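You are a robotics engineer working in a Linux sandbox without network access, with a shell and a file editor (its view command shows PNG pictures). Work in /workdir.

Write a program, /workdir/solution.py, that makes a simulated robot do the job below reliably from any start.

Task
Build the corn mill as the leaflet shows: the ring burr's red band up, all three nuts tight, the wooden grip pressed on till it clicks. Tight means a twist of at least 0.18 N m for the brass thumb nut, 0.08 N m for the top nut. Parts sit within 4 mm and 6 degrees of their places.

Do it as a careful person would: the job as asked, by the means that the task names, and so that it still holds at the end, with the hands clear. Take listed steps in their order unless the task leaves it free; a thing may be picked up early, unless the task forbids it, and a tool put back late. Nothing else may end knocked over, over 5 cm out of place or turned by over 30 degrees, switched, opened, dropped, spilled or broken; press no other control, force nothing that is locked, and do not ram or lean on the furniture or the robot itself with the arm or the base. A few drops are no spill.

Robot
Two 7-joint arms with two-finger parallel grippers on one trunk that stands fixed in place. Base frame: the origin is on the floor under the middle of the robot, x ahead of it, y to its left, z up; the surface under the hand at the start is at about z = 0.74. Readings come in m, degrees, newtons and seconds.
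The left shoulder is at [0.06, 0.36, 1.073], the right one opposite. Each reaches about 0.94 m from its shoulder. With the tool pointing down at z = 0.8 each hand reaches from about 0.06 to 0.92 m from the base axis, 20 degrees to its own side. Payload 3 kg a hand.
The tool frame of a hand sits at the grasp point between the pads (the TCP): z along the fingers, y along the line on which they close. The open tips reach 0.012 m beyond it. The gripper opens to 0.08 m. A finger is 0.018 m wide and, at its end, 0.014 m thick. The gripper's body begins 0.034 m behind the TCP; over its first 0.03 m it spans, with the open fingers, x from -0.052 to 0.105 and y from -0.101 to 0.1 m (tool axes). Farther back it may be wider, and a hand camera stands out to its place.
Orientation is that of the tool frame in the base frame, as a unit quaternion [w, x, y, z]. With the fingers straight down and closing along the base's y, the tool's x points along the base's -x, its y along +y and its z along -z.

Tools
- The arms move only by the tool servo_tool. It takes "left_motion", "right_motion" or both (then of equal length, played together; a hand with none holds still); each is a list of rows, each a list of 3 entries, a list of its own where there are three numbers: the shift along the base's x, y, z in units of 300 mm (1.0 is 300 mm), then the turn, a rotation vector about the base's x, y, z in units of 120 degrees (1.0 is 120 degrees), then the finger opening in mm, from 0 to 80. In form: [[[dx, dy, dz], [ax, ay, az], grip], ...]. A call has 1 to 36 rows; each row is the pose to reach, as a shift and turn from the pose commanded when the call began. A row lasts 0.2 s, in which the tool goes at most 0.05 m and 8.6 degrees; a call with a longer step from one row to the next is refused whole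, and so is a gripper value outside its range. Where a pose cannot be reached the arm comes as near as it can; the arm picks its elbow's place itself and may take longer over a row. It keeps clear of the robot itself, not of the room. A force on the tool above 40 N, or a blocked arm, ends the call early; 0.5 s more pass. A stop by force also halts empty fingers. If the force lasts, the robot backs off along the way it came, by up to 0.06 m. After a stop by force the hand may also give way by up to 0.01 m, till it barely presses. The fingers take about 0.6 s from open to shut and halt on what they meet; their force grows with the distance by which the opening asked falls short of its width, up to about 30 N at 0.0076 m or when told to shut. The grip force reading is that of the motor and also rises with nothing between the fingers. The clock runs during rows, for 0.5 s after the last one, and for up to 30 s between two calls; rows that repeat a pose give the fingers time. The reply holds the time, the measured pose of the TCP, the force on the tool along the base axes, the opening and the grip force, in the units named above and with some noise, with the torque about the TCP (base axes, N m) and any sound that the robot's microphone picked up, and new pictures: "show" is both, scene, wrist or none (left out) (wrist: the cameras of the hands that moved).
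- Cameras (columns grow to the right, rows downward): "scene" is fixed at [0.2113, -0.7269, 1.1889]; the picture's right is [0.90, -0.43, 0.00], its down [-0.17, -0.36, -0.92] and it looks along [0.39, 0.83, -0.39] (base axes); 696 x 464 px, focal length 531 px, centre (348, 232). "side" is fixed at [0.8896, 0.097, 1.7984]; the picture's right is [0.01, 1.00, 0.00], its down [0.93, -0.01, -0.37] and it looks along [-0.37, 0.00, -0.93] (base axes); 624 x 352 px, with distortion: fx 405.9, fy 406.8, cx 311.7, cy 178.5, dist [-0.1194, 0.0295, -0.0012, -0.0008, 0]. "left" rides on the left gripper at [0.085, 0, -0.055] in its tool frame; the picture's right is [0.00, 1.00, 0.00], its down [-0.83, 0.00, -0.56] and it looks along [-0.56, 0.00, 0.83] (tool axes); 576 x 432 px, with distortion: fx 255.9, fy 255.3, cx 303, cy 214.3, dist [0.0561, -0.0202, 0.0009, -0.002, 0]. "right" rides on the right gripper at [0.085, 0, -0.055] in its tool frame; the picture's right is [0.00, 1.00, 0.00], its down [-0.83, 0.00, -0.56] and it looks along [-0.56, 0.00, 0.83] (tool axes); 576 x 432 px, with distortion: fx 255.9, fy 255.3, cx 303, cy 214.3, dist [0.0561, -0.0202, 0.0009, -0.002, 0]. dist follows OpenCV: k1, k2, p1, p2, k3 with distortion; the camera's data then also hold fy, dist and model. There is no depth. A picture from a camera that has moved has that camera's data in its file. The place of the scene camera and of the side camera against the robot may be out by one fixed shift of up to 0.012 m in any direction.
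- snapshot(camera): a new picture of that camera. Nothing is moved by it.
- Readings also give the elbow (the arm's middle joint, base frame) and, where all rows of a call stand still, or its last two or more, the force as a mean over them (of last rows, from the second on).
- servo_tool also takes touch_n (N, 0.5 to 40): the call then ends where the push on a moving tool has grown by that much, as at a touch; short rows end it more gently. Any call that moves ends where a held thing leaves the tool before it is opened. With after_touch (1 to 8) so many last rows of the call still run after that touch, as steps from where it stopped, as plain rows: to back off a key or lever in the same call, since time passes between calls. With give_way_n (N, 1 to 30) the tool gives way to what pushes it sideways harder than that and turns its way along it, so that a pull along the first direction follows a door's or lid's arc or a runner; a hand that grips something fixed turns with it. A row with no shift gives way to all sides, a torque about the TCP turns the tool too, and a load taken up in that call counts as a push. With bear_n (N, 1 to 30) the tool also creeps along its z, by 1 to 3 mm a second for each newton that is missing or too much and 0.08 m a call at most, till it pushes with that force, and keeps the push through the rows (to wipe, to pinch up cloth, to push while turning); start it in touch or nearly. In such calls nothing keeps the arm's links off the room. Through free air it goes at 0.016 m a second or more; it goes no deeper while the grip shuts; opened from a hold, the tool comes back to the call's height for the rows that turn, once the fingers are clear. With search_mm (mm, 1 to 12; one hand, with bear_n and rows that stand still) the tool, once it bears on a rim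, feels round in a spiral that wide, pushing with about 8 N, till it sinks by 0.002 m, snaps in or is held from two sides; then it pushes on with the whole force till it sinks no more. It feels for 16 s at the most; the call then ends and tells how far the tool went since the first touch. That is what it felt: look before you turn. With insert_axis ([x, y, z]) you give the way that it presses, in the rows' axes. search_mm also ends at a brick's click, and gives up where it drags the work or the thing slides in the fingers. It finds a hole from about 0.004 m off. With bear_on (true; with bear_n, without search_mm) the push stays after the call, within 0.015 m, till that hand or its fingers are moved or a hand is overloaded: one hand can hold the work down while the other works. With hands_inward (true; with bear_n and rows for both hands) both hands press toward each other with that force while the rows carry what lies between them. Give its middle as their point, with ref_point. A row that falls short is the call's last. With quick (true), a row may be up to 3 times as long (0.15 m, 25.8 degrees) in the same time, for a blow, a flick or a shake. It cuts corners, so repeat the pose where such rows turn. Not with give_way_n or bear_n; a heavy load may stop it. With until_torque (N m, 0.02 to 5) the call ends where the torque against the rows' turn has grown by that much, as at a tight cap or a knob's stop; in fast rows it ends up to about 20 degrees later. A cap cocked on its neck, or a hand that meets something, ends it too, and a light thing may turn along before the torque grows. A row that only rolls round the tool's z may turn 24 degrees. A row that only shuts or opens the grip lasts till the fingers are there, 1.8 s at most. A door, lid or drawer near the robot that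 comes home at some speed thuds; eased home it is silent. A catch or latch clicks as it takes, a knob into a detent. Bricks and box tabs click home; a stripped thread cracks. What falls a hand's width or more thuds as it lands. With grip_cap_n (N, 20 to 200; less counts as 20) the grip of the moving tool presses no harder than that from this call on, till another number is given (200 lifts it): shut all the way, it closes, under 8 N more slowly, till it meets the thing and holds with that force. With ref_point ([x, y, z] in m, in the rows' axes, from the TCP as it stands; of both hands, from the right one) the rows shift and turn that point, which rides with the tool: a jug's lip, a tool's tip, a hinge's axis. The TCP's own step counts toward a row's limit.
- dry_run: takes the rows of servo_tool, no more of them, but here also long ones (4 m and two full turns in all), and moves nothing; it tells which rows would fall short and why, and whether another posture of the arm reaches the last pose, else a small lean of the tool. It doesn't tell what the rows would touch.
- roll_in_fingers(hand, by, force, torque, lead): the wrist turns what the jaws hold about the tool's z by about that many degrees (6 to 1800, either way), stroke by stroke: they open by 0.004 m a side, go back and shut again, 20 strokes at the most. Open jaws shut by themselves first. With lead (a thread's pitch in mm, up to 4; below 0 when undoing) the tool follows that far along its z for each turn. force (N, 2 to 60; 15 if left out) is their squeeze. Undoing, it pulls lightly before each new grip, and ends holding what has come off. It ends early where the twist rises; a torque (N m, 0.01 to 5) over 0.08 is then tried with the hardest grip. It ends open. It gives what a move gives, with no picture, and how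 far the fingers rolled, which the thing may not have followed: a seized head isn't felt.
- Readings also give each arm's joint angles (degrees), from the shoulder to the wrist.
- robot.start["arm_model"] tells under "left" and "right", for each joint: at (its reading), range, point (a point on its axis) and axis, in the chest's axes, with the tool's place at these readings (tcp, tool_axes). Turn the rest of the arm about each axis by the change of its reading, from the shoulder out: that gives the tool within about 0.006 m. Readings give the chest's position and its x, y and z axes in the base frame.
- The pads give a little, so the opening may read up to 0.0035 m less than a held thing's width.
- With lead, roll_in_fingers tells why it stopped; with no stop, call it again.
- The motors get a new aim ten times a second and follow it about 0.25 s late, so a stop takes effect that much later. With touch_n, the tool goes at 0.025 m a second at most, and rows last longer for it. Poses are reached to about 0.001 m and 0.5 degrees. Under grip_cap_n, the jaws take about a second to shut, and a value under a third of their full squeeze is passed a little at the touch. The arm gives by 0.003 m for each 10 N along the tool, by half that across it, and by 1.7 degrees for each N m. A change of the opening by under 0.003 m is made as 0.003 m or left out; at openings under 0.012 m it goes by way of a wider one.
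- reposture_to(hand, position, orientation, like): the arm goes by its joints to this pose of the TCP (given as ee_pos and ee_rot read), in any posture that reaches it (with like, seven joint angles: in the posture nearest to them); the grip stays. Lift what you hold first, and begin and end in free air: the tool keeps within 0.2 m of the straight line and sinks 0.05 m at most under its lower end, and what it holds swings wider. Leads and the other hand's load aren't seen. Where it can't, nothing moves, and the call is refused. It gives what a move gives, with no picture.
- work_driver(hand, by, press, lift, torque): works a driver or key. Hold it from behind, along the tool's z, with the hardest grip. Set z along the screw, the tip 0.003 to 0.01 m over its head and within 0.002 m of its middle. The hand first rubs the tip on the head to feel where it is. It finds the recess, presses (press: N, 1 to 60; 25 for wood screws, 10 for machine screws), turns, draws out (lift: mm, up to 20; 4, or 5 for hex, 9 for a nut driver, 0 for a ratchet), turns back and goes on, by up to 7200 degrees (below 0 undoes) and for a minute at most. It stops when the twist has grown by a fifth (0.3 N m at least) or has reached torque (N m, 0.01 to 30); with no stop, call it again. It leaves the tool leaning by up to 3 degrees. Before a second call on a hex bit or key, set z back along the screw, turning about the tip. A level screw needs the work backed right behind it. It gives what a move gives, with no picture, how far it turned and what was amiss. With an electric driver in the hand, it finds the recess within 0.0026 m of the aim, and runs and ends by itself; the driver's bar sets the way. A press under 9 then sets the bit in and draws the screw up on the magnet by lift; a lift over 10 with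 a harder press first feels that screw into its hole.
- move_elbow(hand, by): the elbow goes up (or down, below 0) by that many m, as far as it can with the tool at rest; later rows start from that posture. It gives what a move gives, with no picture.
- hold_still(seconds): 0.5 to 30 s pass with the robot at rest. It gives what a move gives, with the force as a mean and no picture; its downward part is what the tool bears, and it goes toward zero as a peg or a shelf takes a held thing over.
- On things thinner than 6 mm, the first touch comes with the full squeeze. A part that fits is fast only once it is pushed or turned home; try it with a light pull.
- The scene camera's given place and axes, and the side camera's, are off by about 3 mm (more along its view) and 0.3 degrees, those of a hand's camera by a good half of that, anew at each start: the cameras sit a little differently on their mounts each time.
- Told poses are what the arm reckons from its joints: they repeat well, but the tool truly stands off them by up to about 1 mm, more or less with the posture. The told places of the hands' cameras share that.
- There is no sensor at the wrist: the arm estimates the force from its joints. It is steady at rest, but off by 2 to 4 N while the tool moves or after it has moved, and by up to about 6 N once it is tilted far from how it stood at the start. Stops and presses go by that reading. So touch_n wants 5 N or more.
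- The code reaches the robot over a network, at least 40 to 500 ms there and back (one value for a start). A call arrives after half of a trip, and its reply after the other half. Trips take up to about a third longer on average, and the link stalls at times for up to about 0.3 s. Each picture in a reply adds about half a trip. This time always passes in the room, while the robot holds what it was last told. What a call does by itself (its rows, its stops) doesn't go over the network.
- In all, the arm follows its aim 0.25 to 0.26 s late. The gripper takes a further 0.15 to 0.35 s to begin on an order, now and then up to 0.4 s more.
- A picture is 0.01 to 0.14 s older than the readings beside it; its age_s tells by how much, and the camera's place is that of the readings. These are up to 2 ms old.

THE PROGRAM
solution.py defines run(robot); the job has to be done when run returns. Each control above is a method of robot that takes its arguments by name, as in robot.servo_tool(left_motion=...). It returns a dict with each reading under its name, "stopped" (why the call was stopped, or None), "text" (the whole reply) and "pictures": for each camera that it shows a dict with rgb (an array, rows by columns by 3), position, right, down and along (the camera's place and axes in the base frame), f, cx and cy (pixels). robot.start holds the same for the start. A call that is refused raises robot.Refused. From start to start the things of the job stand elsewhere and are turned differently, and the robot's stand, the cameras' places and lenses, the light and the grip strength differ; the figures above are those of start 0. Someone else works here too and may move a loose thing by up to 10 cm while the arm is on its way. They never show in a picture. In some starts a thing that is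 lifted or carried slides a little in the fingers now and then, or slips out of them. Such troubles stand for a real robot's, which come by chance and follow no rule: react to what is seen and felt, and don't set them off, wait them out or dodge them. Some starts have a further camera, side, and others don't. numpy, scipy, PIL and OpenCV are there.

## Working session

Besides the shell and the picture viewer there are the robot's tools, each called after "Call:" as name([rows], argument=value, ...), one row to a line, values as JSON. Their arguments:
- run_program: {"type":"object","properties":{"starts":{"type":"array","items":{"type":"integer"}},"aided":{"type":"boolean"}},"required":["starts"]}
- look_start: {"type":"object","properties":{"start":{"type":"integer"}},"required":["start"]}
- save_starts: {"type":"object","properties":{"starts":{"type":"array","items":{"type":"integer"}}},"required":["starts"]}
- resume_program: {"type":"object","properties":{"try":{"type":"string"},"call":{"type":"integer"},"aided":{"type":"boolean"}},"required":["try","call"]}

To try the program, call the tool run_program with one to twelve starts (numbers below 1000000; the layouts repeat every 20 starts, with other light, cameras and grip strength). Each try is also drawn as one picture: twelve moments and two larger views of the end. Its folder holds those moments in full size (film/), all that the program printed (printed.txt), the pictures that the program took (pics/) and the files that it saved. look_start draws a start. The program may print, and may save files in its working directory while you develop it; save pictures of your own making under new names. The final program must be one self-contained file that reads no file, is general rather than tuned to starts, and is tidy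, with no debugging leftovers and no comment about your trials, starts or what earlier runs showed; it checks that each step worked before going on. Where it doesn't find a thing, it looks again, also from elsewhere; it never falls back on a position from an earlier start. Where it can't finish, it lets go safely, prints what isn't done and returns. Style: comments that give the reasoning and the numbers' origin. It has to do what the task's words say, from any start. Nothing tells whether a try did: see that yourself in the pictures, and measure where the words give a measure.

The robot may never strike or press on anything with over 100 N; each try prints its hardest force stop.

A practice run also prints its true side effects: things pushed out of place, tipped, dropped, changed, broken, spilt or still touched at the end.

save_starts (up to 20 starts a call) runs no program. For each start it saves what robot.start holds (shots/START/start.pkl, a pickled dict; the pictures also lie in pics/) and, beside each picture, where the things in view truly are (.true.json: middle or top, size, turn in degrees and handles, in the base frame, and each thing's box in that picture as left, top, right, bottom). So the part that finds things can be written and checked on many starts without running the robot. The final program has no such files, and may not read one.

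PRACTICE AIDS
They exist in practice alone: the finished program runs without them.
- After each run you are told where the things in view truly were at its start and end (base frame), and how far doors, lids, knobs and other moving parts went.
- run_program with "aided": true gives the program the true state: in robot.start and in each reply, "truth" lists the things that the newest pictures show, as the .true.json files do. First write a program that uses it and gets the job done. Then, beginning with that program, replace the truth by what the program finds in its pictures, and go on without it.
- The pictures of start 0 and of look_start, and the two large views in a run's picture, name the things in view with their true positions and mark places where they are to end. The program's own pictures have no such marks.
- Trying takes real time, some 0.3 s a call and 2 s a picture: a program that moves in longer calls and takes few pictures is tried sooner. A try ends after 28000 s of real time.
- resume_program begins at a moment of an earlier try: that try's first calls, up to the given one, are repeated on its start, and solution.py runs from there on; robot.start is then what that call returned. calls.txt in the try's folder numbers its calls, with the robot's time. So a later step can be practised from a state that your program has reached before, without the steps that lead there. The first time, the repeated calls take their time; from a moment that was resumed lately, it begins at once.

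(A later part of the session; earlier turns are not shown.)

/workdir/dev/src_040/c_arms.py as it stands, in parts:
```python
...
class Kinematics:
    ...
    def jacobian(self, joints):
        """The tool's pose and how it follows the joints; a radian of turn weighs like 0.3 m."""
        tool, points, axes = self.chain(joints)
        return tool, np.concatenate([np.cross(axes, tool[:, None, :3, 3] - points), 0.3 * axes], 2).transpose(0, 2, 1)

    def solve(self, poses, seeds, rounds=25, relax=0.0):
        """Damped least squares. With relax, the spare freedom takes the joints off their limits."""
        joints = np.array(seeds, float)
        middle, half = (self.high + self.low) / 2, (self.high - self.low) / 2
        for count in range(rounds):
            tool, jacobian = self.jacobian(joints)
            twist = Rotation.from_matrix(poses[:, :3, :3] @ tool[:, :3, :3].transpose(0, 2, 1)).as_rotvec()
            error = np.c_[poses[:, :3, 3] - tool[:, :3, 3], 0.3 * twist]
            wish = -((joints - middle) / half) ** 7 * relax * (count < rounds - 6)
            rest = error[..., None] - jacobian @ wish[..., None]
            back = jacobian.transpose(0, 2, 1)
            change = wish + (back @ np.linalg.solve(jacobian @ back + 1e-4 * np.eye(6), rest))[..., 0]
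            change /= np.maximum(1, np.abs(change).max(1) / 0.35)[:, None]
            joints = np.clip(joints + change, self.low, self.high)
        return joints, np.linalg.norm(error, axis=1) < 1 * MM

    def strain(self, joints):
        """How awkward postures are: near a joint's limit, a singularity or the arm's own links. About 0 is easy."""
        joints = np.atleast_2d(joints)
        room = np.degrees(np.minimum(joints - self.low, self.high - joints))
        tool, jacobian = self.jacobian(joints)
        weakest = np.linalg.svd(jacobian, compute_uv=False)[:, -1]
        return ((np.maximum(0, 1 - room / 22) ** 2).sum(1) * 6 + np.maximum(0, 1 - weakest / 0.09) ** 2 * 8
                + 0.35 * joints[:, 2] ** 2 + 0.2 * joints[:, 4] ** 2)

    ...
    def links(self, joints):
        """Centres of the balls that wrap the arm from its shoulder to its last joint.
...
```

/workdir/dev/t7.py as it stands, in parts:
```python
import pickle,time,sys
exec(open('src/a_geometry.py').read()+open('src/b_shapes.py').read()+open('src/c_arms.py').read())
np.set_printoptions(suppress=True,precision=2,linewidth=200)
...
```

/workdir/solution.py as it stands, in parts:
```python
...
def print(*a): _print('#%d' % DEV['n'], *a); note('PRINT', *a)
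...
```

```bash
cd /workdir; cat src/d_planner.py
```

```text
# ---------------------------------------------------------------- what stands where, and ways among it

@dataclass(eq=False)
class Thing:
    name: str
    shape: Shape
    tint: tuple = None  # see Picture.tints
    symmetry: int = 0  # after how many degrees about its axis it is as before; 0 if it is round
    holds: tuple = ()  # how the hand can take it
    slides: tuple = ()  # how the hand can slide it over the table, where it can't take it
    waists: tuple = ()  # where the hand can take a round part that has fallen over: (width, y, z) in mm
    base: object = None  # the thing or the arm that it rides on; None on the table
    offset: np.ndarray = None  # its pose in the axes of that

    def __post_init__(self):
        self.lost = self.offset is None  # it has to be looked for
        self.fell = False  # it may lie any way
        self.stand = self.base  # what it is put back on; None for the table

    @property
    def pose(self):
        if self.base is None:
            return self.offset
        return None if self.base.pose is None else self.base.pose @ self.offset

    @pose.setter
    def pose(self, pose):
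        self.offset = pose if self.base is None else inverse(self.base.pose) @ pose

    @property
    def root(self):
        """The lowest thing of the stack that it is in."""
        return self.base.root if isinstance(self.base, Thing) else self

    @property
    def turns(self):
        """The turns about its axis that make no difference to it."""
        return [turn("z", yaw) for yaw in range(0, 360, self.symmetry or 15)]

    @property
    def oriented(self):
        """Does a turn about the vertical make a difference to it?"""
        return bool(self.symmetry or self.fell)

    def ride_on(self, base):
        pose, self.base = self.pose, base
        self.pose, self.lost, self.fell = pose, False, False

    def lose(self):
        """It has to be sought on the table, under where it was."""
        self.offset, self.base = on_table(*self.pose[:2, 3], yaw_of(self.pose)), None
        self.lost, self.fell = True, bool(self.holds)


@dataclass
class Option:
    """A way that an arm can go."""
    cost: float
    arm: Arm
    number: int  # which of the ways that were offered
    way: list  # the tool's poses
    joints: np.ndarray  # the posture at its start
    sweep: list  # (shape, pose) of the hand and its load along it
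    blockers: list  # what has to be moved first


FAR = 40 * MM  # clearances beyond this are all the same
LINK_RADIUS = 60 * MM
SELF_GAP = 29 * MM  # the robot refuses postures in which it comes nearer to itself


def apart(shape, pose, other, other_pose):
    """Distance between two shapes, up to FAR."""
    relative = inverse(other_pose) @ pose
    middle = apply(relative, shape.middle)
    if np.linalg.norm(middle - np.clip(middle, other.low, other.high)) > shape.radius + FAR:
        return FAR
    return min(other.nearest(apply(relative, shape.outline), FAR),
               shape.nearest(apply(inverse(relative), other.outline), FAR))


class Planner:
    """Clearances in the room, and travel by ways that keep them."""

    def __init__(self, arms, things, mill):
        self.arms, self.things, self.mill = arms, things, mill

    def other(self, arm):
        return next(each for each in self.arms if each is not arm)

    def standing(self, ignore=()):
        ignore = [*ignore, *(arm.held for arm in self.arms)]
        return [t for t in self.things if t.pose is not None and t not in ignore and t.root not in ignore]

    def room(self, shape, pose, ignore=()):
        """Distance of a shape from the nearest thing."""
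        return min([FAR] + [apart(shape, pose, t.shape, t.pose) for t in self.standing(ignore)])

    def link_room(self, arm, joints, parked=False):
        """For each posture: how far the links are from the table and the things, and the arm from the other one."""
        far, other = LINK_RADIUS + 2 * FAR, self.other(arm)
        tools, balls = arm.kinematics.chain(joints)[0], arm.kinematics.links(joints)
        things = [t.shape.nearest(apply(inverse(t.pose), balls), far) for t in self.standing()]
        outer = np.min([*things, balls[..., 2].min(1) - TABLE], 0) - arm.berth
        its = other.kinematics.balls(other.parking if parked else other.joints)
        in_hand = (np.vstack([its, arm.kinematics.column]) - tools[:, None, :3, 3]) @ tools[:, :3, :3]
        inner = np.minimum(hand_shape(80).nearest(in_hand, far),
                           cdist(balls.reshape(-1, 3), its).reshape(len(balls), -1).min(1) - LINK_RADIUS)
        # The robot itself guards the gap between its arms, so a third of the room does there.
        return np.minimum(outer - LINK_RADIUS, 3 * (inner - LINK_RADIUS - SELF_GAP))

    def travel_room(self, arm, joints):
        """The least clearance of the whole arm with its load."""
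        tool = arm.kinematics.chain(joints)[0][0]
        shapes = [(hand_shape(round(arm.opening)), tool)]
        shapes += [(arm.held.shape, tool @ arm.held.offset)] if arm.held else []
        return min(*self.link_room(arm, joints), *(min(self.room(shape, at), shape.height(at)) for shape, at in shapes))

    def passable(self, arm, start, end, end_rooms):
        """Can the joints turn evenly from one posture to another?

        25 mm of room are asked, except near ends that have less themselves.
        """
        path = np.linspace(start, end, 3 + int(np.abs(end - start).max() / math.radians(0.5)))
        tools = arm.kinematics.chain(path)[0]
        hand = np.array([apply(tool, corners_of(hand_shape(0))) for tool in tools])
        steps = np.linalg.norm(np.diff(np.concatenate([hand, arm.kinematics.links(path)], 1), axis=0), axis=2).max(1)
        next_look = 0.0
        for joints, tool, covered in zip(path[1:-1], tools[1:], np.cumsum(steps)):
            if covered >= next_look:  # nothing can be met before some point of the arm has moved by the room it had
                room = self.travel_room(arm, joints)
                if room < min(25 * MM, *(0.7 * end_rooms + 0.08 * np.array([gap(tool, at) for at in tools[[0, -1]]]))):
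                    return False
                next_look = covered + room
        return True

    def hops(self, arm, start, end):
        """The robot turns its joints evenly only if the tool stays near the straight line, so long ways are halved."""
        places = arm.kinematics.chain(np.linspace(start, end, 9))[0][:, :3, 3]
        bulge = np.linalg.norm(places - np.linspace(places[0], places[-1], 9), axis=1).max()
        sink = min(places[0, 2], places[-1, 2]) - places[:, 2].min()
        if bulge < 0.12 and sink < 0.03 and np.abs(end - start).max() < math.radians(200):
            return [end]
        return self.hops(arm, start, (start + end) / 2) + self.hops(arm, (start + end) / 2, end)

    @staticmethod
    def ladder(arm, joints):
        """Postures with the tool higher and higher over its place, or as near to that as the arm gets."""
        kinematics = arm.kinematics
        pose, rungs = kinematics.chain(joints)[0][0], [joints]
        for rise in np.arange(0.05, max(0.06, TABLE + 0.45 - pose[2, 3]), 0.06):
            joints = kinematics.solve(moved(pose, UP * rise)[None], joints[None], 10)[0][0]
            rungs.append(np.clip(joints, kinematics.low + 0.08, kinematics.high - 0.08))
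        return rungs

    def route(self, arm, goal):
        """The shortest free way to a posture, by the ladders over both ends and their middle, or with the arm drawn in.

        Only the links on what is so far the shortest way get checked.
        """
        start = arm.joints
        ladders = [self.ladder(arm, joints) for joints in (start, goal, (start + goal) / 2)]
        drawn_in = [np.r_[ladder[0][0], np.radians([-10, 0, 120, 0, 70]), ladder[0][6]] for ladder in ladders]
        nodes = np.array([start, goal] + [rung for ladder in ladders for rung in ladder[1:]] + drawn_in)
        rooms = np.array([self.travel_room(arm, joints) for joints in nodes])
        usable = (rooms > np.clip(0.7 * rooms[:2].min(), 0, 25 * MM)) | (np.arange(len(nodes)) < 2)
        nodes, rooms = nodes[usable], rooms[usable]
        lengths = np.abs(nodes[:, None] - nodes).max(2) + 0.7  # each hop also takes time to start and stop
        if arm.held:  # a load is carried no higher than it has to be
            heights = arm.kinematics.chain(nodes)[0][:, 2, 3] - TABLE
            lengths += 1.5 * (heights[:, None] + heights)
        checked = set()
        while True:
            total, previous = dijkstra(lengths, indices=1, return_predecessors=True)
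            if np.isinf(total[0]):
                return None
            path = [0]
            while path[-1] != 1:
                path.append(previous[path[-1]])
            for a, b in zip(path, path[1:]):
                if (a, b) not in checked and not self.passable(arm, nodes[a], nodes[b], rooms[[a, b]]):
                    lengths[a, b] = lengths[b, a] = np.inf
                    break
                checked.add((a, b))
            else:
                return [hop for a, b in zip(path, path[1:]) for hop in self.hops(arm, nodes[a], nodes[b])]

    def hop(self, arm, joints, splits=2):
        """The robot refuses a few hops that look fine from here; those are tried in halves."""
        try:
            arm.reposture(joints)
        except NoWay:
            if not splits:
                raise
            self.hop(arm, (arm.joints + joints) / 2, splits - 1)
            self.hop(arm, joints, splits - 1)

    def travel(self, arm, goal):
        route = self.route(arm, goal)
        if route is None:
            raise NoWay(f"no free way for the {arm.side} arm")
        for joints in route:
            self.hop(arm, joints)

    def park(self, arm):
        if np.abs(arm.joints - arm.parking).max() > 0.1:
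            self.travel(arm, arm.parking)

    def start(self, option):
        """Takes an arm to the start of its way, and the other one out of it."""
        self.park(self.other(option.arm))
        self.travel(option.arm, option.joints)

    def postures_along(self, arm, ways):
        """For each way of tool poses: the best posture to start it in, and what the worst moment of it then costs."""
        kinematics = arm.kinematics
        starts, costs = [], []
        # Near the shoulder a posture may serve one end of a way only, so it is sought from both ends.
        for order in (slice(None), slice(None, None, -1)):
            joints, cost = kinematics.postures(ways[:, order][:, 0])
            poses, postures = np.tile(ways, (6, 1, 1, 1)).transpose(1, 0, 2, 3), [joints]
            for targets in poses[order][1:]:
                joints, reached = kinematics.solve(targets, postures[-1], 12)
                smooth = reached & (np.abs(joints - postures[-1]).max(1) < math.radians(40))
                cost = np.where(smooth, np.maximum(cost, kinematics.strain(joints)), np.inf)
                postures.append(joints)
            postures, alive = postures[order], cost < np.inf
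            if alive.any():
                above = [kinematics.solve(shift(z=z) @ poses[0], postures[0], 6)[0] for z in (55, 130)]
                room = np.min([self.link_room(arm, each[alive], parked=True) for each in above + postures], 0)
                cost[alive] += np.where(room > 4 * MM, 8 * np.maximum(0, 1 - room / (30 * MM)) ** 2, np.inf)
            starts.append(postures[0])
            costs.append(cost)
        starts, costs = np.reshape(starts, (-1, len(ways), 7)), np.reshape(costs, (-1, len(ways)))
        return starts[costs.argmin(0), np.arange(len(ways))], costs.min(0)

    def rate(self, way, opening, load=None, ignore=(), movable=(), needed=1.5 * MM):
        """A way's cost, sweep and blockers. Room costs nothing from 12 mm on; with less than needed it is blocked."""
        hand = hand_shape(round(opening))
        if hand.height(way[-1]) < 1 * MM:
            return np.inf, [], []
        poses = [between(start, end, share) for start, end in pairwise(way[::-1])
                 for share in np.linspace(0, 1, 2 + int(gap(start, end) / (25 * MM)))]
        hands = [(hand, pose) for pose in poses]
        sweep = hands + ([(load[0], pose @ load[1]) for pose in poses] if load else [])
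        fitting = load and (way[-1] @ load[1])[2, 3] > TABLE + 3 * MM  # then the load is meant to touch the mill
        least, blockers = FAR, []
        for thing in sorted(self.standing(ignore), key=lambda thing: thing.root in movable):
            room, pose = FAR, thing.pose
            for placed in hands if fitting and thing.root is self.mill else sweep:
                room = min(room, apart(*placed, thing.shape, pose))
                if room < needed:
                    break
            if thing.root in movable and room < 4 * MM:  # it may have been seen from afar only
                blockers.append(thing.root)
            elif room < needed:
                return np.inf, [], []
            else:
                least = min(least, room)
        return 8 * max(0.0, 1 - least / (12 * MM)) ** 2 + 15 * len(blockers), sweep, blockers

    def options(self, arms, ways, opening, load=None, ignore=(), movable=()):
        """The ways (lists of tool poses) that an arm can go, the cheapest first. A load is (shape, pose in hand)."""
        rated = [self.rate(way, opening, load, ignore, movable) for way in ways]
        free, found = [number for number, (cost, *_) in enumerate(rated) if cost < np.inf], []
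        for arm in arms if free else ():
            for number, joints, strain in zip(free, *self.postures_along(arm, np.array(ways)[free])):
                cost, sweep, blockers = rated[number]
                if strain < np.inf:
                    cost += strain + 0.1 * np.abs(joints - arm.joints).max()
                    found.append(Option(cost, arm, number, ways[number], joints, sweep, blockers))
        return sorted(found, key=lambda option: option.cost)
```

```bash
cd /workdir; cat src/e_fit.py
```

```text
# ---------------------------------------------------------------- pictures, and shapes fitted to their edges

class Picture:
    """A camera's picture. `covers` lists (shape, pose) of what may stand between the camera and a thing."""

    def __init__(self, shot, pose, covers=()):
        self.rgb = shot["rgb"].astype(np.float32)
        self.pose, self.eye, self.covers = pose, pose[:3, 3], list(covers)
        # The told centre counts from the frame's corner, the arrays from the middle of the first pixel.
        self.lens = np.array([[shot["f"], 0, shot["cx"] - 0.5], [0, shot.get("fy", shot["f"]), shot["cy"] - 0.5],
                              [0, 0, 1]])
        self.distortion = np.array(shot.get("dist", np.zeros(5)), float)
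        self.size = np.array(self.rgb.shape[1::-1])
        self.spread = {}

    def project(self, points):
        local = (points - self.eye) @ self.pose[:3, :3]
        depth = np.maximum(local[..., 2], 1e-3)
        x, y = local[..., 0] / depth, local[..., 1] / depth
        k1, k2, p1, p2, k3 = self.distortion
        r2 = np.minimum(x * x + y * y, 3)  # far outside the picture the lens model would fold back
        scale = 1 + r2 * (k1 + r2 * (k2 + r2 * k3))
        bent = np.stack([x * scale + 2 * p1 * x * y + p2 * (r2 + 2 * x * x),
                         y * scale + 2 * p2 * x * y + p1 * (r2 + 2 * y * y)], -1)
        return bent * np.diag(self.lens)[:2] + self.lens[:2, 2]

    def on_plane(self, pixels, height):
        """Where the pixels' rays meet a level plane."""
        flat = cv2.undistortPoints(np.array(pixels, float).reshape(-1, 1, 2), self.lens, self.distortion)[:, 0]
        rays = np.c_[flat, np.ones(len(flat))] @ self.pose[:3, :3].T
        return self.eye + rays * (height - self.eye[2]) / np.minimum(rays[:, 2:], -1e-3)

    def pixel_size(self, point):
        return np.linalg.norm(point - self.eye) / self.lens[0, 0]

    def shows(self, points, covers=()):
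        """Which points lie in the frame with nothing in front of them."""
        pixels = self.project(points)
        seen = ((pixels > 4) & (pixels < self.size - 5)).all(1) & ((points - self.eye) @ self.pose[:3, 2] > 0.02)
        for shape, pose in [*self.covers, *covers]:
            back = inverse(pose)
            seen[seen] = ~shape.hides(apply(back, points[seen]), apply(back, self.eye), 1 * MM)
        return seen

    @staticmethod
    def sample(image, pixels):
        flat = pixels.reshape(-1, pixels.shape[-2], 2).astype(np.float32)
        found = cv2.remap(image, flat, None, cv2.INTER_LINEAR, borderMode=cv2.BORDER_REPLICATE)
        return found.reshape(pixels.shape[:-1] + image.shape[2:])

    def painted(self, placed):
        """The pixels that some (shape, pose) cover, each of their solids taken as convex."""
        mask = np.zeros(self.rgb.shape[:2], np.uint8)
        for shape, pose in placed:
            for points in shape.hulls:
                points = apply(pose, points)
                points = points[(points - self.eye) @ self.pose[:3, 2] > 0.01]
                if len(points):
                    cv2.fillConvexPoly(mask, cv2.convexHull(np.rint(self.project(points)).astype(np.int32)), 1)
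        return cv2.dilate(mask, np.ones((5, 5), np.uint8)) > 0

    @cached_property
    def ground(self):
        """For each pixel the point of the table's plane behind it."""
        pixels = np.indices(self.size).T
        return self.on_plane(pixels, TABLE).reshape(self.rgb.shape)

    @cached_property
    def tints(self):
        """log(red / green) and log(blue / green) of each pixel: its colour without its brightness."""
        logs = np.log(cv2.GaussianBlur(self.rgb, (0, 0), 1) + 8)
        return logs[..., ::2] - logs[..., 1:2]

    @cached_property
    def slopes(self):
        """The change of colour per pixel, to the right and downward, as a share of the brightness thereabouts."""
        smooth = cv2.GaussianBlur(self.rgb, (0, 0), 0.6)
        level = cv2.GaussianBlur(self.rgb.mean(2), (0, 0), 5)[..., None] + 40
        return [cv2.Scharr(smooth, -1, *way, scale=1 / 32) / level for way in ((1, 0), (0, 1))]

    def contrast(self, pixels, normals):
        """How strongly an edge with that normal shows at the pixels; an edge that runs otherwise counts for nothing."""
        right, down = (self.sample(slope, pixels) for slope in self.slopes)
        across = np.linalg.norm(right * normals[..., :1] + down * normals[..., 1:], axis=-1)
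        along = np.linalg.norm(right * normals[..., 1:] - down * normals[..., :1], axis=-1)
        return across, across > 2 * along

    @cached_property
    def ridges(self):
        """The sharp edges, thinned to lines, with strengths up to 255, sorted into eight maps by their direction."""
        right, down = self.slopes
        angle = 0.5 * np.arctan2(2 * (right * down).sum(2), (right * right - down * down).sum(2))
        size = np.sqrt((right * right + down * down).sum(2))
        grid, normal = np.indices(size.shape)[::-1].transpose(1, 2, 0), np.stack([np.cos(angle), np.sin(angle)], -1)
        crest = size >= np.maximum(self.sample(size, grid + normal), self.sample(size, grid - normal))
        strength = np.where(crest, clarity(size), 0)
        off = np.abs(wrap(np.degrees(angle) - 22.5 * np.arange(8)[:, None, None], 180))
        return (255 * strength * np.clip((33 - off) / 15, 0, 1)).astype(np.uint8)

    def nearness(self, radius):
        """`ridges`, spread so that an edge still counts half at `radius` pixels from it."""
        if radius not in self.spread:
            kernel = cv2.getStructuringElement(cv2.MORPH_ELLIPSE, (2 * radius + 1,) * 2)
            maps = [cv2.GaussianBlur(cv2.dilate(ridge, kernel), (0, 0), 0.6 * radius) for ridge in self.ridges]
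            self.spread[radius] = np.array(maps)
        return self.spread[radius]


def clarity(contrast):
    """0 for the slopes of grain and soft shadows, toward 1 for the edges of things."""
    return contrast ** 2 / (contrast ** 2 + 0.04 ** 2)


class Outline:
    """The edges of a shape that a picture should show while the shape is near the given pose."""

    def __init__(self, picture, shape, pose, covers=(), spacing=3.0):
        self.picture = picture
        step = 0.7 * spacing * picture.pixel_size(apply(pose, shape.middle))
        eye = apply(inverse(pose), picture.eye)
        edges = shape.edges(eye, step)
        # Edges that point away from the camera are thinned out, so that each pixel of an edge counts alike.
        ends = picture.project(apply(pose, np.stack([edges[:, :3], edges[:, :3] + step * edges[:, 3:]])))
        lengths = np.minimum(np.linalg.norm(ends[1] - ends[0], axis=1) / spacing, 1)
        edges = edges[np.diff(np.floor(np.cumsum(lengths)), prepend=0) > 0]
        edges = edges[picture.shows(apply(pose, edges[:, :3]), covers)]
        self.edges = edges[~shape.hides(edges[:, :3], eye, -0.1 * MM)]

    def __len__(self):
        return len(self.edges)

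    def draw(self, pose):
        """The edges' pixels and normals in the picture."""
        pixels = self.picture.project(apply(pose, self.edges[:, :3]))
        ahead = self.picture.project(apply(pose, self.edges[:, :3] + 0.1 * MM * self.edges[:, 3:]))
        return pixels, unit(ahead - pixels)[:, ::-1] * [1, -1]

    def find(self, pose, reach):
        """For each point the offset (pixels) along its normal to the likeliest edge, and how clear that edge is."""
        pixels, normals = self.draw(pose)
        steps = np.arange(-reach - 0.5, reach + 0.6, 0.5)
        across, straight = self.picture.contrast(pixels[:, None] + steps[:, None] * normals[:, None], normals[:, None])
        before, here, after = across[:, :-2], across[:, 1:-1], across[:, 2:]
        clear = clarity(here) * ((here >= before) & (here > after) & straight[:, 1:-1])
        best = np.arange(len(pixels)), (clear * np.exp(-(steps[1:-1] / reach) ** 2)).argmax(1)
        bend = np.minimum(before[best] - 2 * here[best] + after[best], -1e-9)
        return steps[1:-1][best[1]] + np.clip(0.25 * (before[best] - after[best]) / bend, -0.25, 0.25), clear[best]


def outlines_of(shape, pose, pictures, covers, spacing=3.0):
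    return [outline for outline in (Outline(picture, shape, pose, covers, spacing) for picture in pictures) if outline]


def nudged(pose, change, frame):
    """The pose, shifted (mm) and turned (degrees) by six numbers along and about the axes of a frame."""
    step = shift(*change[:3])
    step[:3, :3] = Rotation.from_rotvec(change[3:], degrees=True).as_matrix()
    return frame @ step @ inverse(frame) @ pose


@dataclass
class Fit:
    pose: np.ndarray
    support: float  # the share of the expected edges that the pictures do show
    points: int  # how many edge points were expected


def support_of(found):
    return found.support


def evidence_of(found):
    """For fits that expect unlike numbers of edges. A quarter of the edges are met by chance."""
    return (found.support - 0.25) * found.points


def fit(shape, pose, pictures, spread, covers=(), frame=None, prior=None, reaches=(4, 3, 2, 1.5, 1.5)):
    """Moves a shape till its edges lie on those in the pictures.

    `spread` tells how far (mm, degrees) it may well be from `prior` along and about each axis of `frame`, 0 for not
    at all. Both are the first pose unless they are given.
    """
    prior = pose if prior is None else prior
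    frame = prior if frame is None else frame
    spread = np.array(spread, float)
    free = np.flatnonzero(spread)
    offset = inverse(frame) @ pose @ inverse(prior) @ frame
    change = np.r_[offset[:3, 3] / MM, Rotation.from_matrix(offset[:3, :3]).as_rotvec(degrees=True)]
    for count, reach in enumerate(reaches):
        if count % 3 == 0:
            outlines = outlines_of(shape, pose, pictures, covers)
            if not outlines:
                return Fit(pose, 0.0, 0)
        slopes = []
        for outline in outlines:
            pixels, normals = outline.draw(pose)
            tried = [outline.draw(nudged(prior, change + 0.05 * np.eye(6)[axis], frame))[0] for axis in free]
            slopes.append((((np.array(tried) - pixels) / 0.05) * normals).sum(2).T)
        slopes = np.vstack(slopes)
        offsets, clear = np.hstack([outline.find(pose, reach) for outline in outlines])
        step = np.zeros(len(free))
        for width in (reach, reach / 2, reach / 3):
            # Neighbouring points err alike, so each weighs as if it were good to 2 pixels only.
            weights = clear / (1 + ((offsets - slopes @ step) / width) ** 2) ** 2 / 2 ** 2
            step = np.linalg.solve((slopes.T * weights) @ slopes + np.diag(spread[free] ** -2),
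                                   (slopes.T * weights) @ offsets - change[free] / spread[free] ** 2)
        change[free] += step
        pose = nudged(prior, change, frame)
    return Fit(pose, float(np.mean(clear * np.exp(-((offsets - slopes @ step) / 1.2) ** 2))), len(clear))


def meets(outlines, pose, middle, changes, blur):
    """Rates many small shifts (mm) and turns (degrees) of a pose by the share of edges that come within `blur` mm
    of an edge in the pictures."""
    total = np.zeros(len(changes))
    for outline in outlines:
        picture, points = outline.picture, apply(pose, outline.edges[:, :3])
        maps = picture.nearness(max(1, round(blur * MM / picture.pixel_size(middle))))
        pixels, normals = outline.draw(pose)
        way = np.rint(np.arctan2(normals[:, 1], normals[:, 0]) / (np.pi / 8)).astype(int) % 8
        steps = [MM * axis for axis in np.eye(3)] + [np.radians(np.cross(axis, points - middle)) for axis in np.eye(3)]
        slopes = np.stack([picture.project(points + step) - pixels for step in steps[:changes.shape[1]]])
        places = pixels + (changes @ slopes.reshape(len(slopes), -1)).reshape(len(changes), -1, 2)
        places = np.clip(places + 0.5, 0, picture.size - 1).astype(int)
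        total += maps[way, places[..., 1], places[..., 0]].sum(1)
    return total / (10 + sum(map(len, outlines)))


def scan(shape, pose, pictures, reach, step, yaws=(0,), covers=(), axes=np.eye(3)[:2], pivot=None):
    """Tries a shape all over a grid (mm, along two axes) and at several yaws. Gives the pose that meets most edges."""
    pivot = apply(pose, shape.middle) if pivot is None else pivot
    steps = np.arange(-round(reach / step), round(reach / step) + 1) * step
    offsets = np.stack(np.meshgrid(steps, steps), -1).reshape(-1, 2) @ axes
    offsets = offsets[np.linalg.norm(offsets, axis=1) < reach + step / 2]
    scores, drawn_at = [], None
    for yaw in yaws:
        turned = spun(pose, yaw, pivot)
        if drawn_at is None or abs(yaw - drawn_at) > 20:
            outlines, drawn_at = outlines_of(shape, turned, pictures, covers, 5), yaw
        scores.append(meets(outlines, turned, apply(turned, shape.middle), offsets, 0.6 * step))
    yaw, offset = np.unravel_index(np.argmax(scores), np.shape(scores))
    return moved(spun(pose, yaws[yaw], pivot), offsets[offset] * MM)


def shake(shape, pose, pictures, step, covers=()):
    """Tries a shape in a shrinking cloud of poses, shifted and turned every way, then fits the best one."""
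    cloud = np.random.default_rng(0).normal(size=(2500, 6)) * np.repeat([1, np.degrees(1.5 * MM / shape.radius)], 3)
    for size in (2 * step, step, step / 2):
        frame = moved(np.eye(4), apply(pose, shape.middle))
        scores = meets(outlines_of(shape, pose, pictures, covers, 5), pose, frame[:3, 3], size * cloud, size / 3)
        pose = nudged(pose, size * cloud[scores.argmax()], frame)
    return fit(shape, pose, pictures, (4, 4, 4, 8, 8, 8), covers, moved(np.eye(4), apply(pose, shape.middle)))
```

```bash
cd /workdir; cat src/f_eyes.py
```

```text
# ---------------------------------------------------------------- finding things

CELL = 5 * MM  # the maps of the table are made of such cells
CELLS = np.stack(np.meshgrid(np.arange(0, 1.3, CELL), np.arange(-1, 1, CELL), TABLE, indexing="ij"), -1)[:, :, 0]
FOUND = 0.3  # the support from which a fit counts; right fits get 0.45 to 0.85
SEATED = 0.4  # a part that sits askew on its seat still gets about 0.3
SURE = 0.55  # no wrong fit gets this much


def map_table(pictures):
    """Two maps: where some picture shows the commonest colour before the robot, and where any looks at all."""
    bare, viewed = np.zeros((2, *CELLS.shape[:2]), bool)
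    for picture in pictures:
        pixels = picture.project(CELLS)
        seen = ((pixels > 0) & (pixels < picture.size - 1)).all(2)
        seen &= picture.sample(np.float32(picture.painted(picture.covers)), pixels) == 0
        tints = picture.sample(picture.tints, pixels)
        usual = np.median(tints[seen & (np.abs(CELLS[..., :2] - [0.55, 0]) < [0.2, 0.5]).all(2)], 0)
        bare |= seen & (np.linalg.norm(tints - usual, axis=2) < 0.11)
        viewed |= seen
    return bare, viewed


def find_table(bare, viewed):
    """The low and high corner of the work top, which stands square to the robot: the best run of bare strips."""
    corners = np.array([[0.4, -0.45], [0.7, 0.45]])
    for axis in (1, 0):
        band = (CELLS[..., 1 - axis] > corners[0, 1 - axis]) & (CELLS[..., 1 - axis] < corners[1, 1 - axis])
        share = (bare & band).sum(1 - axis) / np.maximum((viewed & band).sum(1 - axis), 1)
        balance = np.r_[0, np.cumsum(share - 0.3)]
        end = np.argmax(balance - np.minimum.accumulate(balance))
        corners[:, axis] = CELLS[0, 0, axis] + CELL * np.array([np.argmin(balance[:end]), end - 1])
    return corners


def find_leaflet(bare, table):
    """Roughly where the leaflet stands: a patch of its size that is never seen bare, with bare table before it."""
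    around = np.stack(np.meshgrid(*[np.arange(-60, 61) * CELL] * 2, 0, indexing="ij"), -1)[:, :, 0]
    allowed = (CELLS[..., 0] < table[1, 0] - 0.12) & ((CELLS[..., :2] > table[0]) & (CELLS[..., :2] < table[1])).all(2)
    matches = []
    for yaw in range(-135, -44, 3):  # it faces the robot, to be read
        x, y, _ = np.moveaxis(apply(turn("z", -yaw), around) / MM, -1, 0)
        under, near = (abs(x) < 210) & (y > 0) & (y < 120), (abs(x) < 250) & (y > -40) & (y < 80)
        score = cv2.filter2D(np.float32(bare), -1, np.float32(np.where(under, -1, near))) * allowed
        matches.append((score.max(), yaw, tuple(CELLS.reshape(-1, 3)[score.argmax(), :2])))
    _, yaw, place = max(matches)
    return on_table(*place, yaw)


def likeness(tints, tint):
    """How like a tint others are, from 0 to 1. Glare and shade change a colour's depth far more than its hue."""
    depth = math.hypot(*tint)
    deeper, aside = np.moveaxis((tints - tint) @ np.array([[tint[0], -tint[1]], [tint[1], tint[0]]]) / depth, -1, 0)
    return np.exp(-0.5 * ((deeper / (0.13 + 0.3 * depth)) ** 2 + (aside / (0.1 + 0.08 * depth)) ** 2))


class Eyes:
    """The hands' cameras, and the places of the things as they show them."""

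    def __init__(self, robot, arms, things):
        self.things = things
        self.table = None  # the low and high corner of the work top
        self.mounts = {}  # each camera's pose in its tool's axes
        for arm in arms:
            shot = robot.start["pictures"][arm.side]
            told = moved(np.eye(4), shot["position"])
            told[:3, :3] = Rotation.from_matrix(np.array([shot["right"], shot["down"], shot["along"]]).T).as_matrix()
            self.mounts[arm] = inverse(arm.pose) @ told

    def calibrate(self, arm, shots):
        """A camera sits some mm off its told place. Its pictures of its own finger tips tell by how much."""
        pictures, pads = [Picture(shot, self.mounts[arm]) for shot in shots], pad_edges(arm.opening)
        sight = unit(pads.middle - pictures[0].eye)
        starts = [scan(pads, moved(np.eye(4), depth * MM * sight), pictures, 6, 0.5, axes=across(sight))
                  for depth in np.arange(-6, 6.1, 1.5)]
        found = max((fit(pads, start, pictures, (4, 4, 4, 0, 0, 0), prior=np.eye(4), reaches=(2, 1.5, 1.5))
                     for start in starts), key=support_of)
        self.mounts[arm] = inverse(found.pose) @ self.mounts[arm]

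    @staticmethod
    def shoot(arm):
        """A picture is up to 0.14 s older than its readings, so the arm first has to be at rest."""
        arm.call("hold_still", seconds=0.5)
        return arm.call("snapshot", camera=arm.side)["pictures"][arm.side]

    def develop(self, arm, shot, pose):
        return Picture(shot, pose @ self.mounts[arm], [(finger_shape(round(arm.opening)), pose)])

    def look(self, arm):
        shot = self.shoot(arm)
        return self.develop(arm, shot, arm.pose)

    def known(self, but=None):
        """(shape, pose) of the things whose places are known."""
        return [(t.shape, t.pose) for t in self.things if t is not but and not t.root.lost]

    def covers(self, thing, pose):
        """The other things that are near enough to hide a part of this one."""
        return [(shape, at) for shape, at in self.known(thing)
                if gap(at, pose) < shape.radius + thing.shape.radius + 0.15]

    @staticmethod
    def colour_match(thing, pose, pictures, covers):
        """How well the best third of a thing has its colour, from 0.3 to 1; glare may wash out the rest."""
        if thing.tint is None:
            return 1.0
        inside = apply(pose, thing.shape.inside)
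        seen = [(picture, inside[picture.shows(inside, covers)]) for picture in pictures]
        tints = [picture.sample(picture.tints, picture.project(points)) for picture, points in seen if len(points)]
        share = np.percentile(likeness(np.vstack(tints), thing.tint), 70) if tints else 0.0
        return math.sqrt(0.1 + 0.9 * share)

    def measure(self, thing, pose, pictures, reach, yaws=(0,)):
        """Fits a thing that stands on the table within `reach` mm of a pose."""
        shape, covers = thing.shape, self.covers(thing, pose)
        probes = apply(pose, shape.inside[::1 + len(shape.inside) // 150])
        views = [picture.shows(probes, covers).mean() / picture.pixel_size(probes.mean(0)) for picture in pictures]
        pictures = [pictures[index] for index in np.argsort(views)[::-1][:3] if views[index] > 0.3 * max(views)]
        ends = (0, 180) if np.ptp(yaws) > 180 else (0,)  # the crank's two ends look much alike from afar
        while pictures:
            pose = scan(shape, pose, pictures[:2], reach, reach / 6, yaws, covers)
            if reach / 6 * MM < 2 * pictures[0].pixel_size(probes.mean(0)):  # from 2 pixels off, the fit takes over
                break
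            reach, yaws = reach / 3, np.linspace(-1, 1, 5) * np.ptp(yaws) / len(yaws) if len(yaws) > 1 else (0,)
        middle = apply(pose, shape.middle)
        fits = [fit(shape, spun(pose, yaw, middle), pictures, (5, 5, 0, 0, 0, 5 * thing.oriented), covers,
                    frame=moved(np.eye(4), middle)) for yaw in ends]
        found = max(fits, key=support_of)
        found.support *= self.colour_match(thing, found.pose, pictures, covers)
        return found

    def spots(self, thing, pictures):
        """Where the pictures show the thing's colour together with sharp edges, the likeliest places first."""
        found = []
        for picture in pictures:
            on_top = ((picture.ground[..., :2] > self.table[0]) & (picture.ground[..., :2] < self.table[1])).all(2)
            mask = cv2.erode(np.uint8(on_top), np.ones((7, 7))) * ~picture.painted(self.known() + picture.covers)
            size = thing.shape.radius / (picture.eye[2] - TABLE) * picture.lens[0, 0]
            sharp = np.clip(picture.ridges.max(0) / 128 - 0.6, 0, 1)  # without the grain
            colour, edges = (cv2.GaussianBlur(cv2.resize(image * mask, None, fx=0.25, fy=0.25,
                                                         interpolation=cv2.INTER_AREA), (0, 0), 0.4 * size / 4)
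                             for image in (likeness(picture.tints, thing.tint), sharp))
            weight = (colour + 0.1) * np.sqrt(edges * size)
            peaks = np.argwhere((weight == ndimage.maximum_filter(weight, size / 4 + 2)) & (weight > 0.15))
            if len(peaks):
                height = min(thing.shape.high - thing.shape.low) / 2 if thing.fell else thing.shape.middle[2]
                places = picture.on_plane(peaks[:, ::-1] * 4 + 1.5, TABLE + height)
                strayed = np.linalg.norm(places - thing.pose[:3, 3], axis=1) if thing.fell else 0  # few roll far
                found += zip(weight[tuple(peaks.T)] / (1 + strayed / 0.5), places)
        kept = []
        for _, place in sorted(found, key=lambda spot: -spot[0]):
            if all(np.linalg.norm(place - other) > 0.4 * thing.shape.radius + 5 * MM for other in kept):
                kept.append(place)
        return kept

    def settle(self, thing, pose):
        """Takes a pose for a lost thing's, unless another thing stands there."""
        for shape, at in self.known():
            # What fell leans on its neighbours, and may have pushed the light ones away.
            overlap = 1 * MM if not thing.fell else FAR if shape.radius < 0.1 else 4 * MM
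            if apart(thing.shape, pose, shape, at) < -overlap or gap(pose, at) < 12 * MM:
                return
        thing.pose, thing.lost = pose, False

    def search(self, wanted, pictures):
        """Seeks lost things that stand upright. A sure match is taken at once; doubtful ones compete at the end."""
        matches = []
        for thing in (thing for thing in wanted if not thing.fell):
            shape = thing.shape
            yaws = np.arange(0, thing.symmetry, 7.5) if thing.symmetry else (0,)
            for place in self.spots(thing, pictures)[:6]:
                pose = moved(np.eye(4), place - shape.middle)
                found = self.measure(thing, pose, pictures, 0.4 * shape.radius / MM + 6, yaws)
                if found.support > FOUND and found.points > 12:
                    matches.append((found, thing))
                    if found.support > SURE:
                        self.settle(thing, found.pose)
                if not thing.lost:
                    break
        for found, thing in sorted(matches, key=lambda match: -match[0].support):
            if thing.lost:
                self.settle(thing, found.pose)

    def merit(self, thing, pictures, found):
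        """Rates a fit of a fallen part. Several parts have much the same edges either way up, so more has to count."""
        pose = found.pose
        sunk = max(0.0, -thing.shape.height(pose) / MM - 3.5)
        merit = found.support + 0.06 * thing.shape.upright(pose) - 0.03 * sunk
        if thing.shape is RING:
            facing = [RED_BAND[~RING.hides(RED_BAND, apply(inverse(pose), picture.eye), -0.1 * MM)]
                      for picture in pictures]
            reds = [picture.sample(picture.tints, picture.project(apply(pose, points)))[:, 0]
                    for picture, points in zip(pictures, facing) if len(points)]
            merit += 0.5 * np.clip(np.percentile(np.hstack([0, *reds]), 75), 0, 0.3)  # 0 on steel, 0.3 on the band
        if thing.shape is SPINDLE:
            collar = fit(COLLAR, pose, pictures, (1, 1, 3, 0, 0, 0), [(SHAFT, pose)], reaches=(3, 2, 1.5))
            merit += 0.3 * (collar.support - 0.25)  # 0.1 without a collar, 0.4 with one
        return merit

    def examine(self, thing, place, pictures):
        """Seeks a fallen part near a place. The pictures are from different sides.

        A round part may lie any way. A flat one lands as it was held, or propped on something, or on its edge.
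        """
        shape, covers, fits = thing.shape, self.covers(thing, on_table(*place[:2])), []
        radius = shape.radius / MM
        step = min(radius / 7, np.median(shape.high - shape.low) / MM / 4, 6)
        sight = unit(pictures[0].eye - place)
        flat = [("y", -14), ("y", 14), *product("x", (-127, -90, -14, 0, 14, 90, 127))]  # 127: the crank on its peg
        for axis, lean in product("y", range(0, 181, 18)) if thing.waists else flat:
            yaws = np.arange(0, 360, np.degrees(2 * step / radius)) if lean % 180 or not thing.waists else (0,)
            pose = scan(shape, shape.laid(turn(axis, lean), place), pictures[:1], 0.8 * radius, step, yaws, covers)
            # If it is propped on something, it is nearer to the first camera than it seemed.
            pose = scan(shape, moved(pose, 12 * MM * sight), pictures, 15, step, covers=covers,
                        axes=[sight, across(sight)[0]])
            fits.append(shake(shape, pose, pictures, step, covers))
        merit, centre = partial(self.merit, thing, pictures), moved(np.eye(4), shape.middle)
        best = max(fits, key=merit).pose
        for pose in (best, best @ centre @ turn("x" if thing.waists else "z", 180) @ inverse(centre)):  # end for end
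            fits.append(shake(shape, pose, pictures, step / 2, covers))
            middle = apply(fits[-1].pose, shape.middle)
            fits.append(fit(shape, shape.laid(fits[-1].pose, middle), pictures, (4, 4, 0.3, 0.5, 0.5, 8), covers,
                            moved(np.eye(4), middle)))
        found = max(fits, key=merit)
        if min(found.support, merit(found)) * self.colour_match(thing, found.pose, pictures, covers) > FOUND:
            on_top = shape.height(found.pose) < 5 * MM
            stands = on_top and shape.upright(found.pose)
            attitude = turn("z", yaw_of(found.pose)) if stands else found.pose
            self.settle(thing, shape.laid(attitude, apply(found.pose, shape.middle)) if on_top else found.pose)
            thing.fell = thing.lost or not stands

    def confirm(self, thing, picture):
        """Measures a thing on the table anew. If it isn't where it was, the rest of the picture is searched."""
        yaws = np.degrees(np.linspace(-4, 4, 5) * MM / thing.shape.radius) if thing.oriented else (0,)
        found = self.measure(thing, thing.pose, [picture], 9, yaws)
        if found.support < SURE:  # a long thing that was shifted along its length still half fits its old place
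            found = max(found, self.measure(thing, thing.pose, [picture], 36, 3 * np.array(yaws)), key=support_of)
        thing.lost = found.support < FOUND
        if thing.lost:
            self.search([thing], [picture])
        else:
            thing.pose = found.pose

    def review(self, picture, but):
        """Confirms the other things that stand on the table near the camera and in plain view."""
        for thing in self.things:
            if thing is not but and thing.tint and thing.base is None and not thing.lost:
                points, covers = apply(thing.pose, thing.shape.inside), self.covers(thing, thing.pose)
                if gap(thing.pose, picture.pose) < 0.3 and picture.shows(points, covers).mean() > 0.8:
                    self.confirm(thing, picture)

    def refit(self, thing, picture, spread, start=None, **options):
        """Fits a thing near its pose (see `fit`)."""
        pose = thing.pose
        return fit(thing.shape, pose if start is None else start, [picture], spread, self.covers(thing, pose),
                   **{"prior": pose, **options})

    def measure_mill(self, body, picture):
        """The body's height is left a little free, to take up what the arm's own reckoning is out by."""
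        if len(Outline(picture, body.shape, body.pose, self.covers(body, body.pose))) < 70:
            return  # from close by, the hopper may hide nearly all of it
        self.confirm(body, picture)
        if body.lost:
            raise Trouble("the mill isn't where it was")
        level = on_table(*body.pose[:2, 3], yaw_of(body.pose))
        body.pose = self.refit(body, picture, (3, 3, 0.7, 0, 0, 2), body.pose, prior=level, reaches=(2, 1.5)).pose

    def measure_pin(self, pin, picture):
        """Leans the spindle or a post about its foot, till its top is where the picture shows it, if it does.

        The spindle does lean, by up to 3 mm. And what is measured right beside the fingers is hardly put out by the
        camera's errors.
        """
        pose = pin.pose
        shifted = scan(pin.shape, pose, [picture], 3.5, 0.7, covers=self.covers(pin, pose))
        x, y, _ = np.degrees((inverse(pose) @ shifted)[:3, 3] / (0.85 * pin.shape.high[2]))
        found = self.refit(pin, picture, (0.3, 0.3, 0, 1, 1, 0), pose @ turn("x", -y) @ turn("y", x),
                           reaches=(2, 1.5, 1.5))
        shows = found.support > FOUND and found.points > 12
        if shows:
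            pin.pose = found.pose
        return shows

    def measure_load(self, part, picture):
        """How the held part sits in the fingers. It can slide down the pads and swing about the line between them."""
        pose, tool, fits = part.pose, part.base.pose, []
        level, middle = moved(turn("z", yaw_of(tool)), tool[:3, 3]), apply(pose, part.shape.middle)
        for sag in range(0, 25, 6):
            prior = raised(pose, -sag)
            start = scan(part.shape, prior, [picture], 4.5, 0.75, axes=across(unit(middle - picture.eye)))
            fits.append(self.refit(part, picture, (1.2, 0.7, 4, 1, 4, part.oriented), start, frame=level, prior=prior))
        found = max(fits, key=evidence_of)
        if np.linalg.norm(apply(found.pose, part.shape.middle) - middle) < 2 * MM:
            # It hasn't slid. Then its depth is known better from where it stood than from its size in the picture.
            found = self.refit(part, picture, (0.5, 0.5, 0.5, 0.5, 2, 0.5 * part.oriented), found.pose, frame=level,
                               reaches=(2, 1.5))
        if found.support < FOUND:
            raise Trouble(f"the {part.name} doesn't show in the fingers as it should")
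        part.pose = found.pose

    def measure_rise(self, part, picture, way):
        """Seeks a part all along the way (a vector) that it may be short of its seat, and gives the best fit."""
        pose, fits = part.pose, []
        axes = unit(np.array([way, np.cross(way, pose[:3, 3] - picture.eye)]))
        spread = (1, 1, 2, 1.5, 1.5, part.oriented) if way[2] > np.hypot(*way[:2]) else (1, 2, 1, 1, 1, 1)
        for share in np.linspace(0, 1, 2 + int(np.linalg.norm(way) / (7 * MM))):
            start = moved(pose, share * way)
            start = scan(part.shape, start, [picture], 4, 1, covers=self.covers(part, pose), axes=axes)
            fits.append(self.refit(part, picture, spread, start, prior=start, reaches=(3, 2, 1.5)))
            if fits[-1].support > SURE and fits[-1].points > 25:
                break
        return max(fits, key=lambda found: found.support * min(found.points, 25))

    def measure_crank(self, crank, picture):
        """Tells whether the crank shows. It may point any way about the spindle, and droops by some degrees."""
        pose = moved(turn("y", 3.5), crank.pose[:3, 3])
        covers = self.covers(crank, pose)
        start = scan(crank.shape, pose, [picture], 1.5, 1.5, np.arange(0, 360, 2), covers, pivot=pose[:3, 3])
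        found = self.refit(crank, picture, (0.7, 0.7, 0.5, 1, 1, 3), start, prior=start)
        # Its hub alone, with some 40 points, fits whichever way it points.
        shows = found.support > SEATED and found.points > 100
        if shows:
            crank.pose = found.pose
        return shows
```

```bash
cd /workdir; head -3 src/b_shapes.py | cat -A | cut -c1-80
python - <<'E'
import sys; sys.path.insert(0,'dev')
p='src/b_shapes.py'; s=open(p).read()
if not s.startswith('\n'): open(p,'w').write('\n\n'+s)
p='src/c_arms.py'; s=open(p).read()
old='"""How awkward postures are: near a joint\'s limit, a singularity or the arm\'s own links. About 0 is easy."""'
new='"""How awkward postures are: near a joint\'s limit or a singularity, or with twisted links. About 0 is easy."""'
assert old in s; open(p,'w').write(s.replace(old,new))
p='src/d_planner.py'; s=open(p).read()
open(p,'w').write(s.replace('zip(path, path[1:])','pairwise(path)'))
E
dev/build.sh; awk 'length>120' solution.py; python -m pyflakes solution.py 2>&1 | head; grep -n -i -E "truth|pickle|open\(|debug|trial|TODO|start [0-9]|run [0-9]" solution.py | head; cd dev; timeout 500 python mock.py 16 3 2>&1 | tail -8
```

```text
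# ---------------------------------------------------------------- solids$
# Each solid gives its signed distance (for clearances and for what hides what) 
$
2367 solution.py
python3.13: No module named pyflakes
16 sim 507 calls 302 cpu 62 >drawer:16 ASIDE:crank
3 sim 508 calls 303 cpu 62 >drawer:15 ASIDE:spacer bridge:r0+4
```

```bash
cd /workdir; python - <<'E'
import ast,re,collections
src=open('solution.py').read(); tree=ast.parse(src)
names=collections.Counter(re.findall(r'[A-Za-z_]\w*',src))
for n in ast.walk(tree):
    if isinstance(n,(ast.FunctionDef,ast.ClassDef)) and names[n.name]<2 and not n.name.startswith('__'): print('unused def',n.name)
    if isinstance(n,(ast.Import,ast.ImportFrom)):
        for a in n.names:
            if names[(a.asname or a.name).split('.')[0]]<2: print('unused import',a.name)
    if isinstance(n,ast.Name) and isinstance(n.ctx,ast.Store) and names[n.id]<2: print('unused var',n.id,n.lineno)
    if isinstance(n,ast.arg) and names[n.arg]<2: print('unused arg',n.arg,n.lineno)
for f in ast.walk(tree):
    if isinstance(f,ast.FunctionDef):
        loads={n.id for n in ast.walk(f) if isinstance(n,ast.Name) and isinstance(n.ctx,ast.Load)}
        for n in ast.walk(f):
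            if isinstance(n,ast.Name) and isinstance(n.ctx,ast.Store) and n.id not in loads and n.id!='_': print('unused local',f.name,n.id)
        for a in f.args.args:
            if a.arg not in loads and a.arg!='self': print('unused param',f.name,a.arg)
E
cp -r src dev/src_041
```

```text
unused param edges eye
unused param edges eye
unused param edges eye
unused param hides eye
unused param hides margin
unused local strain tool
```

```bash
cd /workdir; python - <<'E'
p='src/c_arms.py'; s=open(p).read()
old='''        tool, jacobian = self.jacobian(joints)
        weakest = np.linalg.svd(jacobian, compute_uv=False)[:, -1]
'''
new='''        weakest = np.linalg.svd(self.jacobian(joints)[1], compute_uv=False)[:, -1]
'''
assert old in s; open(p,'w').write(s.replace(old,new))
E
dev/build.sh; rm -rf dev/src_041; cp -r src dev/src_041; cp solution.py dev/solution_041.py; cd dev; timeout 500 python mock.py 3 2>&1 | tail -3; cd ..; tail -15 solution.py; cmp solution.py dev/solution_041.py && echo clean
```

```text
2366 solution.py
3 sim 508 calls 303 cpu 61 >drawer:15 ASIDE:spacer bridge:r0+4
                    arm.let_go()
                    self.retreat(arm)
                self.planner.park(arm)


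def run(robot):
    job = Job(robot)
    steps = list(job.steps())
    for number, (name, step) in enumerate(steps):
        if trouble := job.attempt(step):
            print(f"Stopped, as {trouble}. Not done: {', '.join(name for name, _ in steps[number:])}.")
            break
    else:
        print("The mill is built.")
    job.clear_hands()
clean
```

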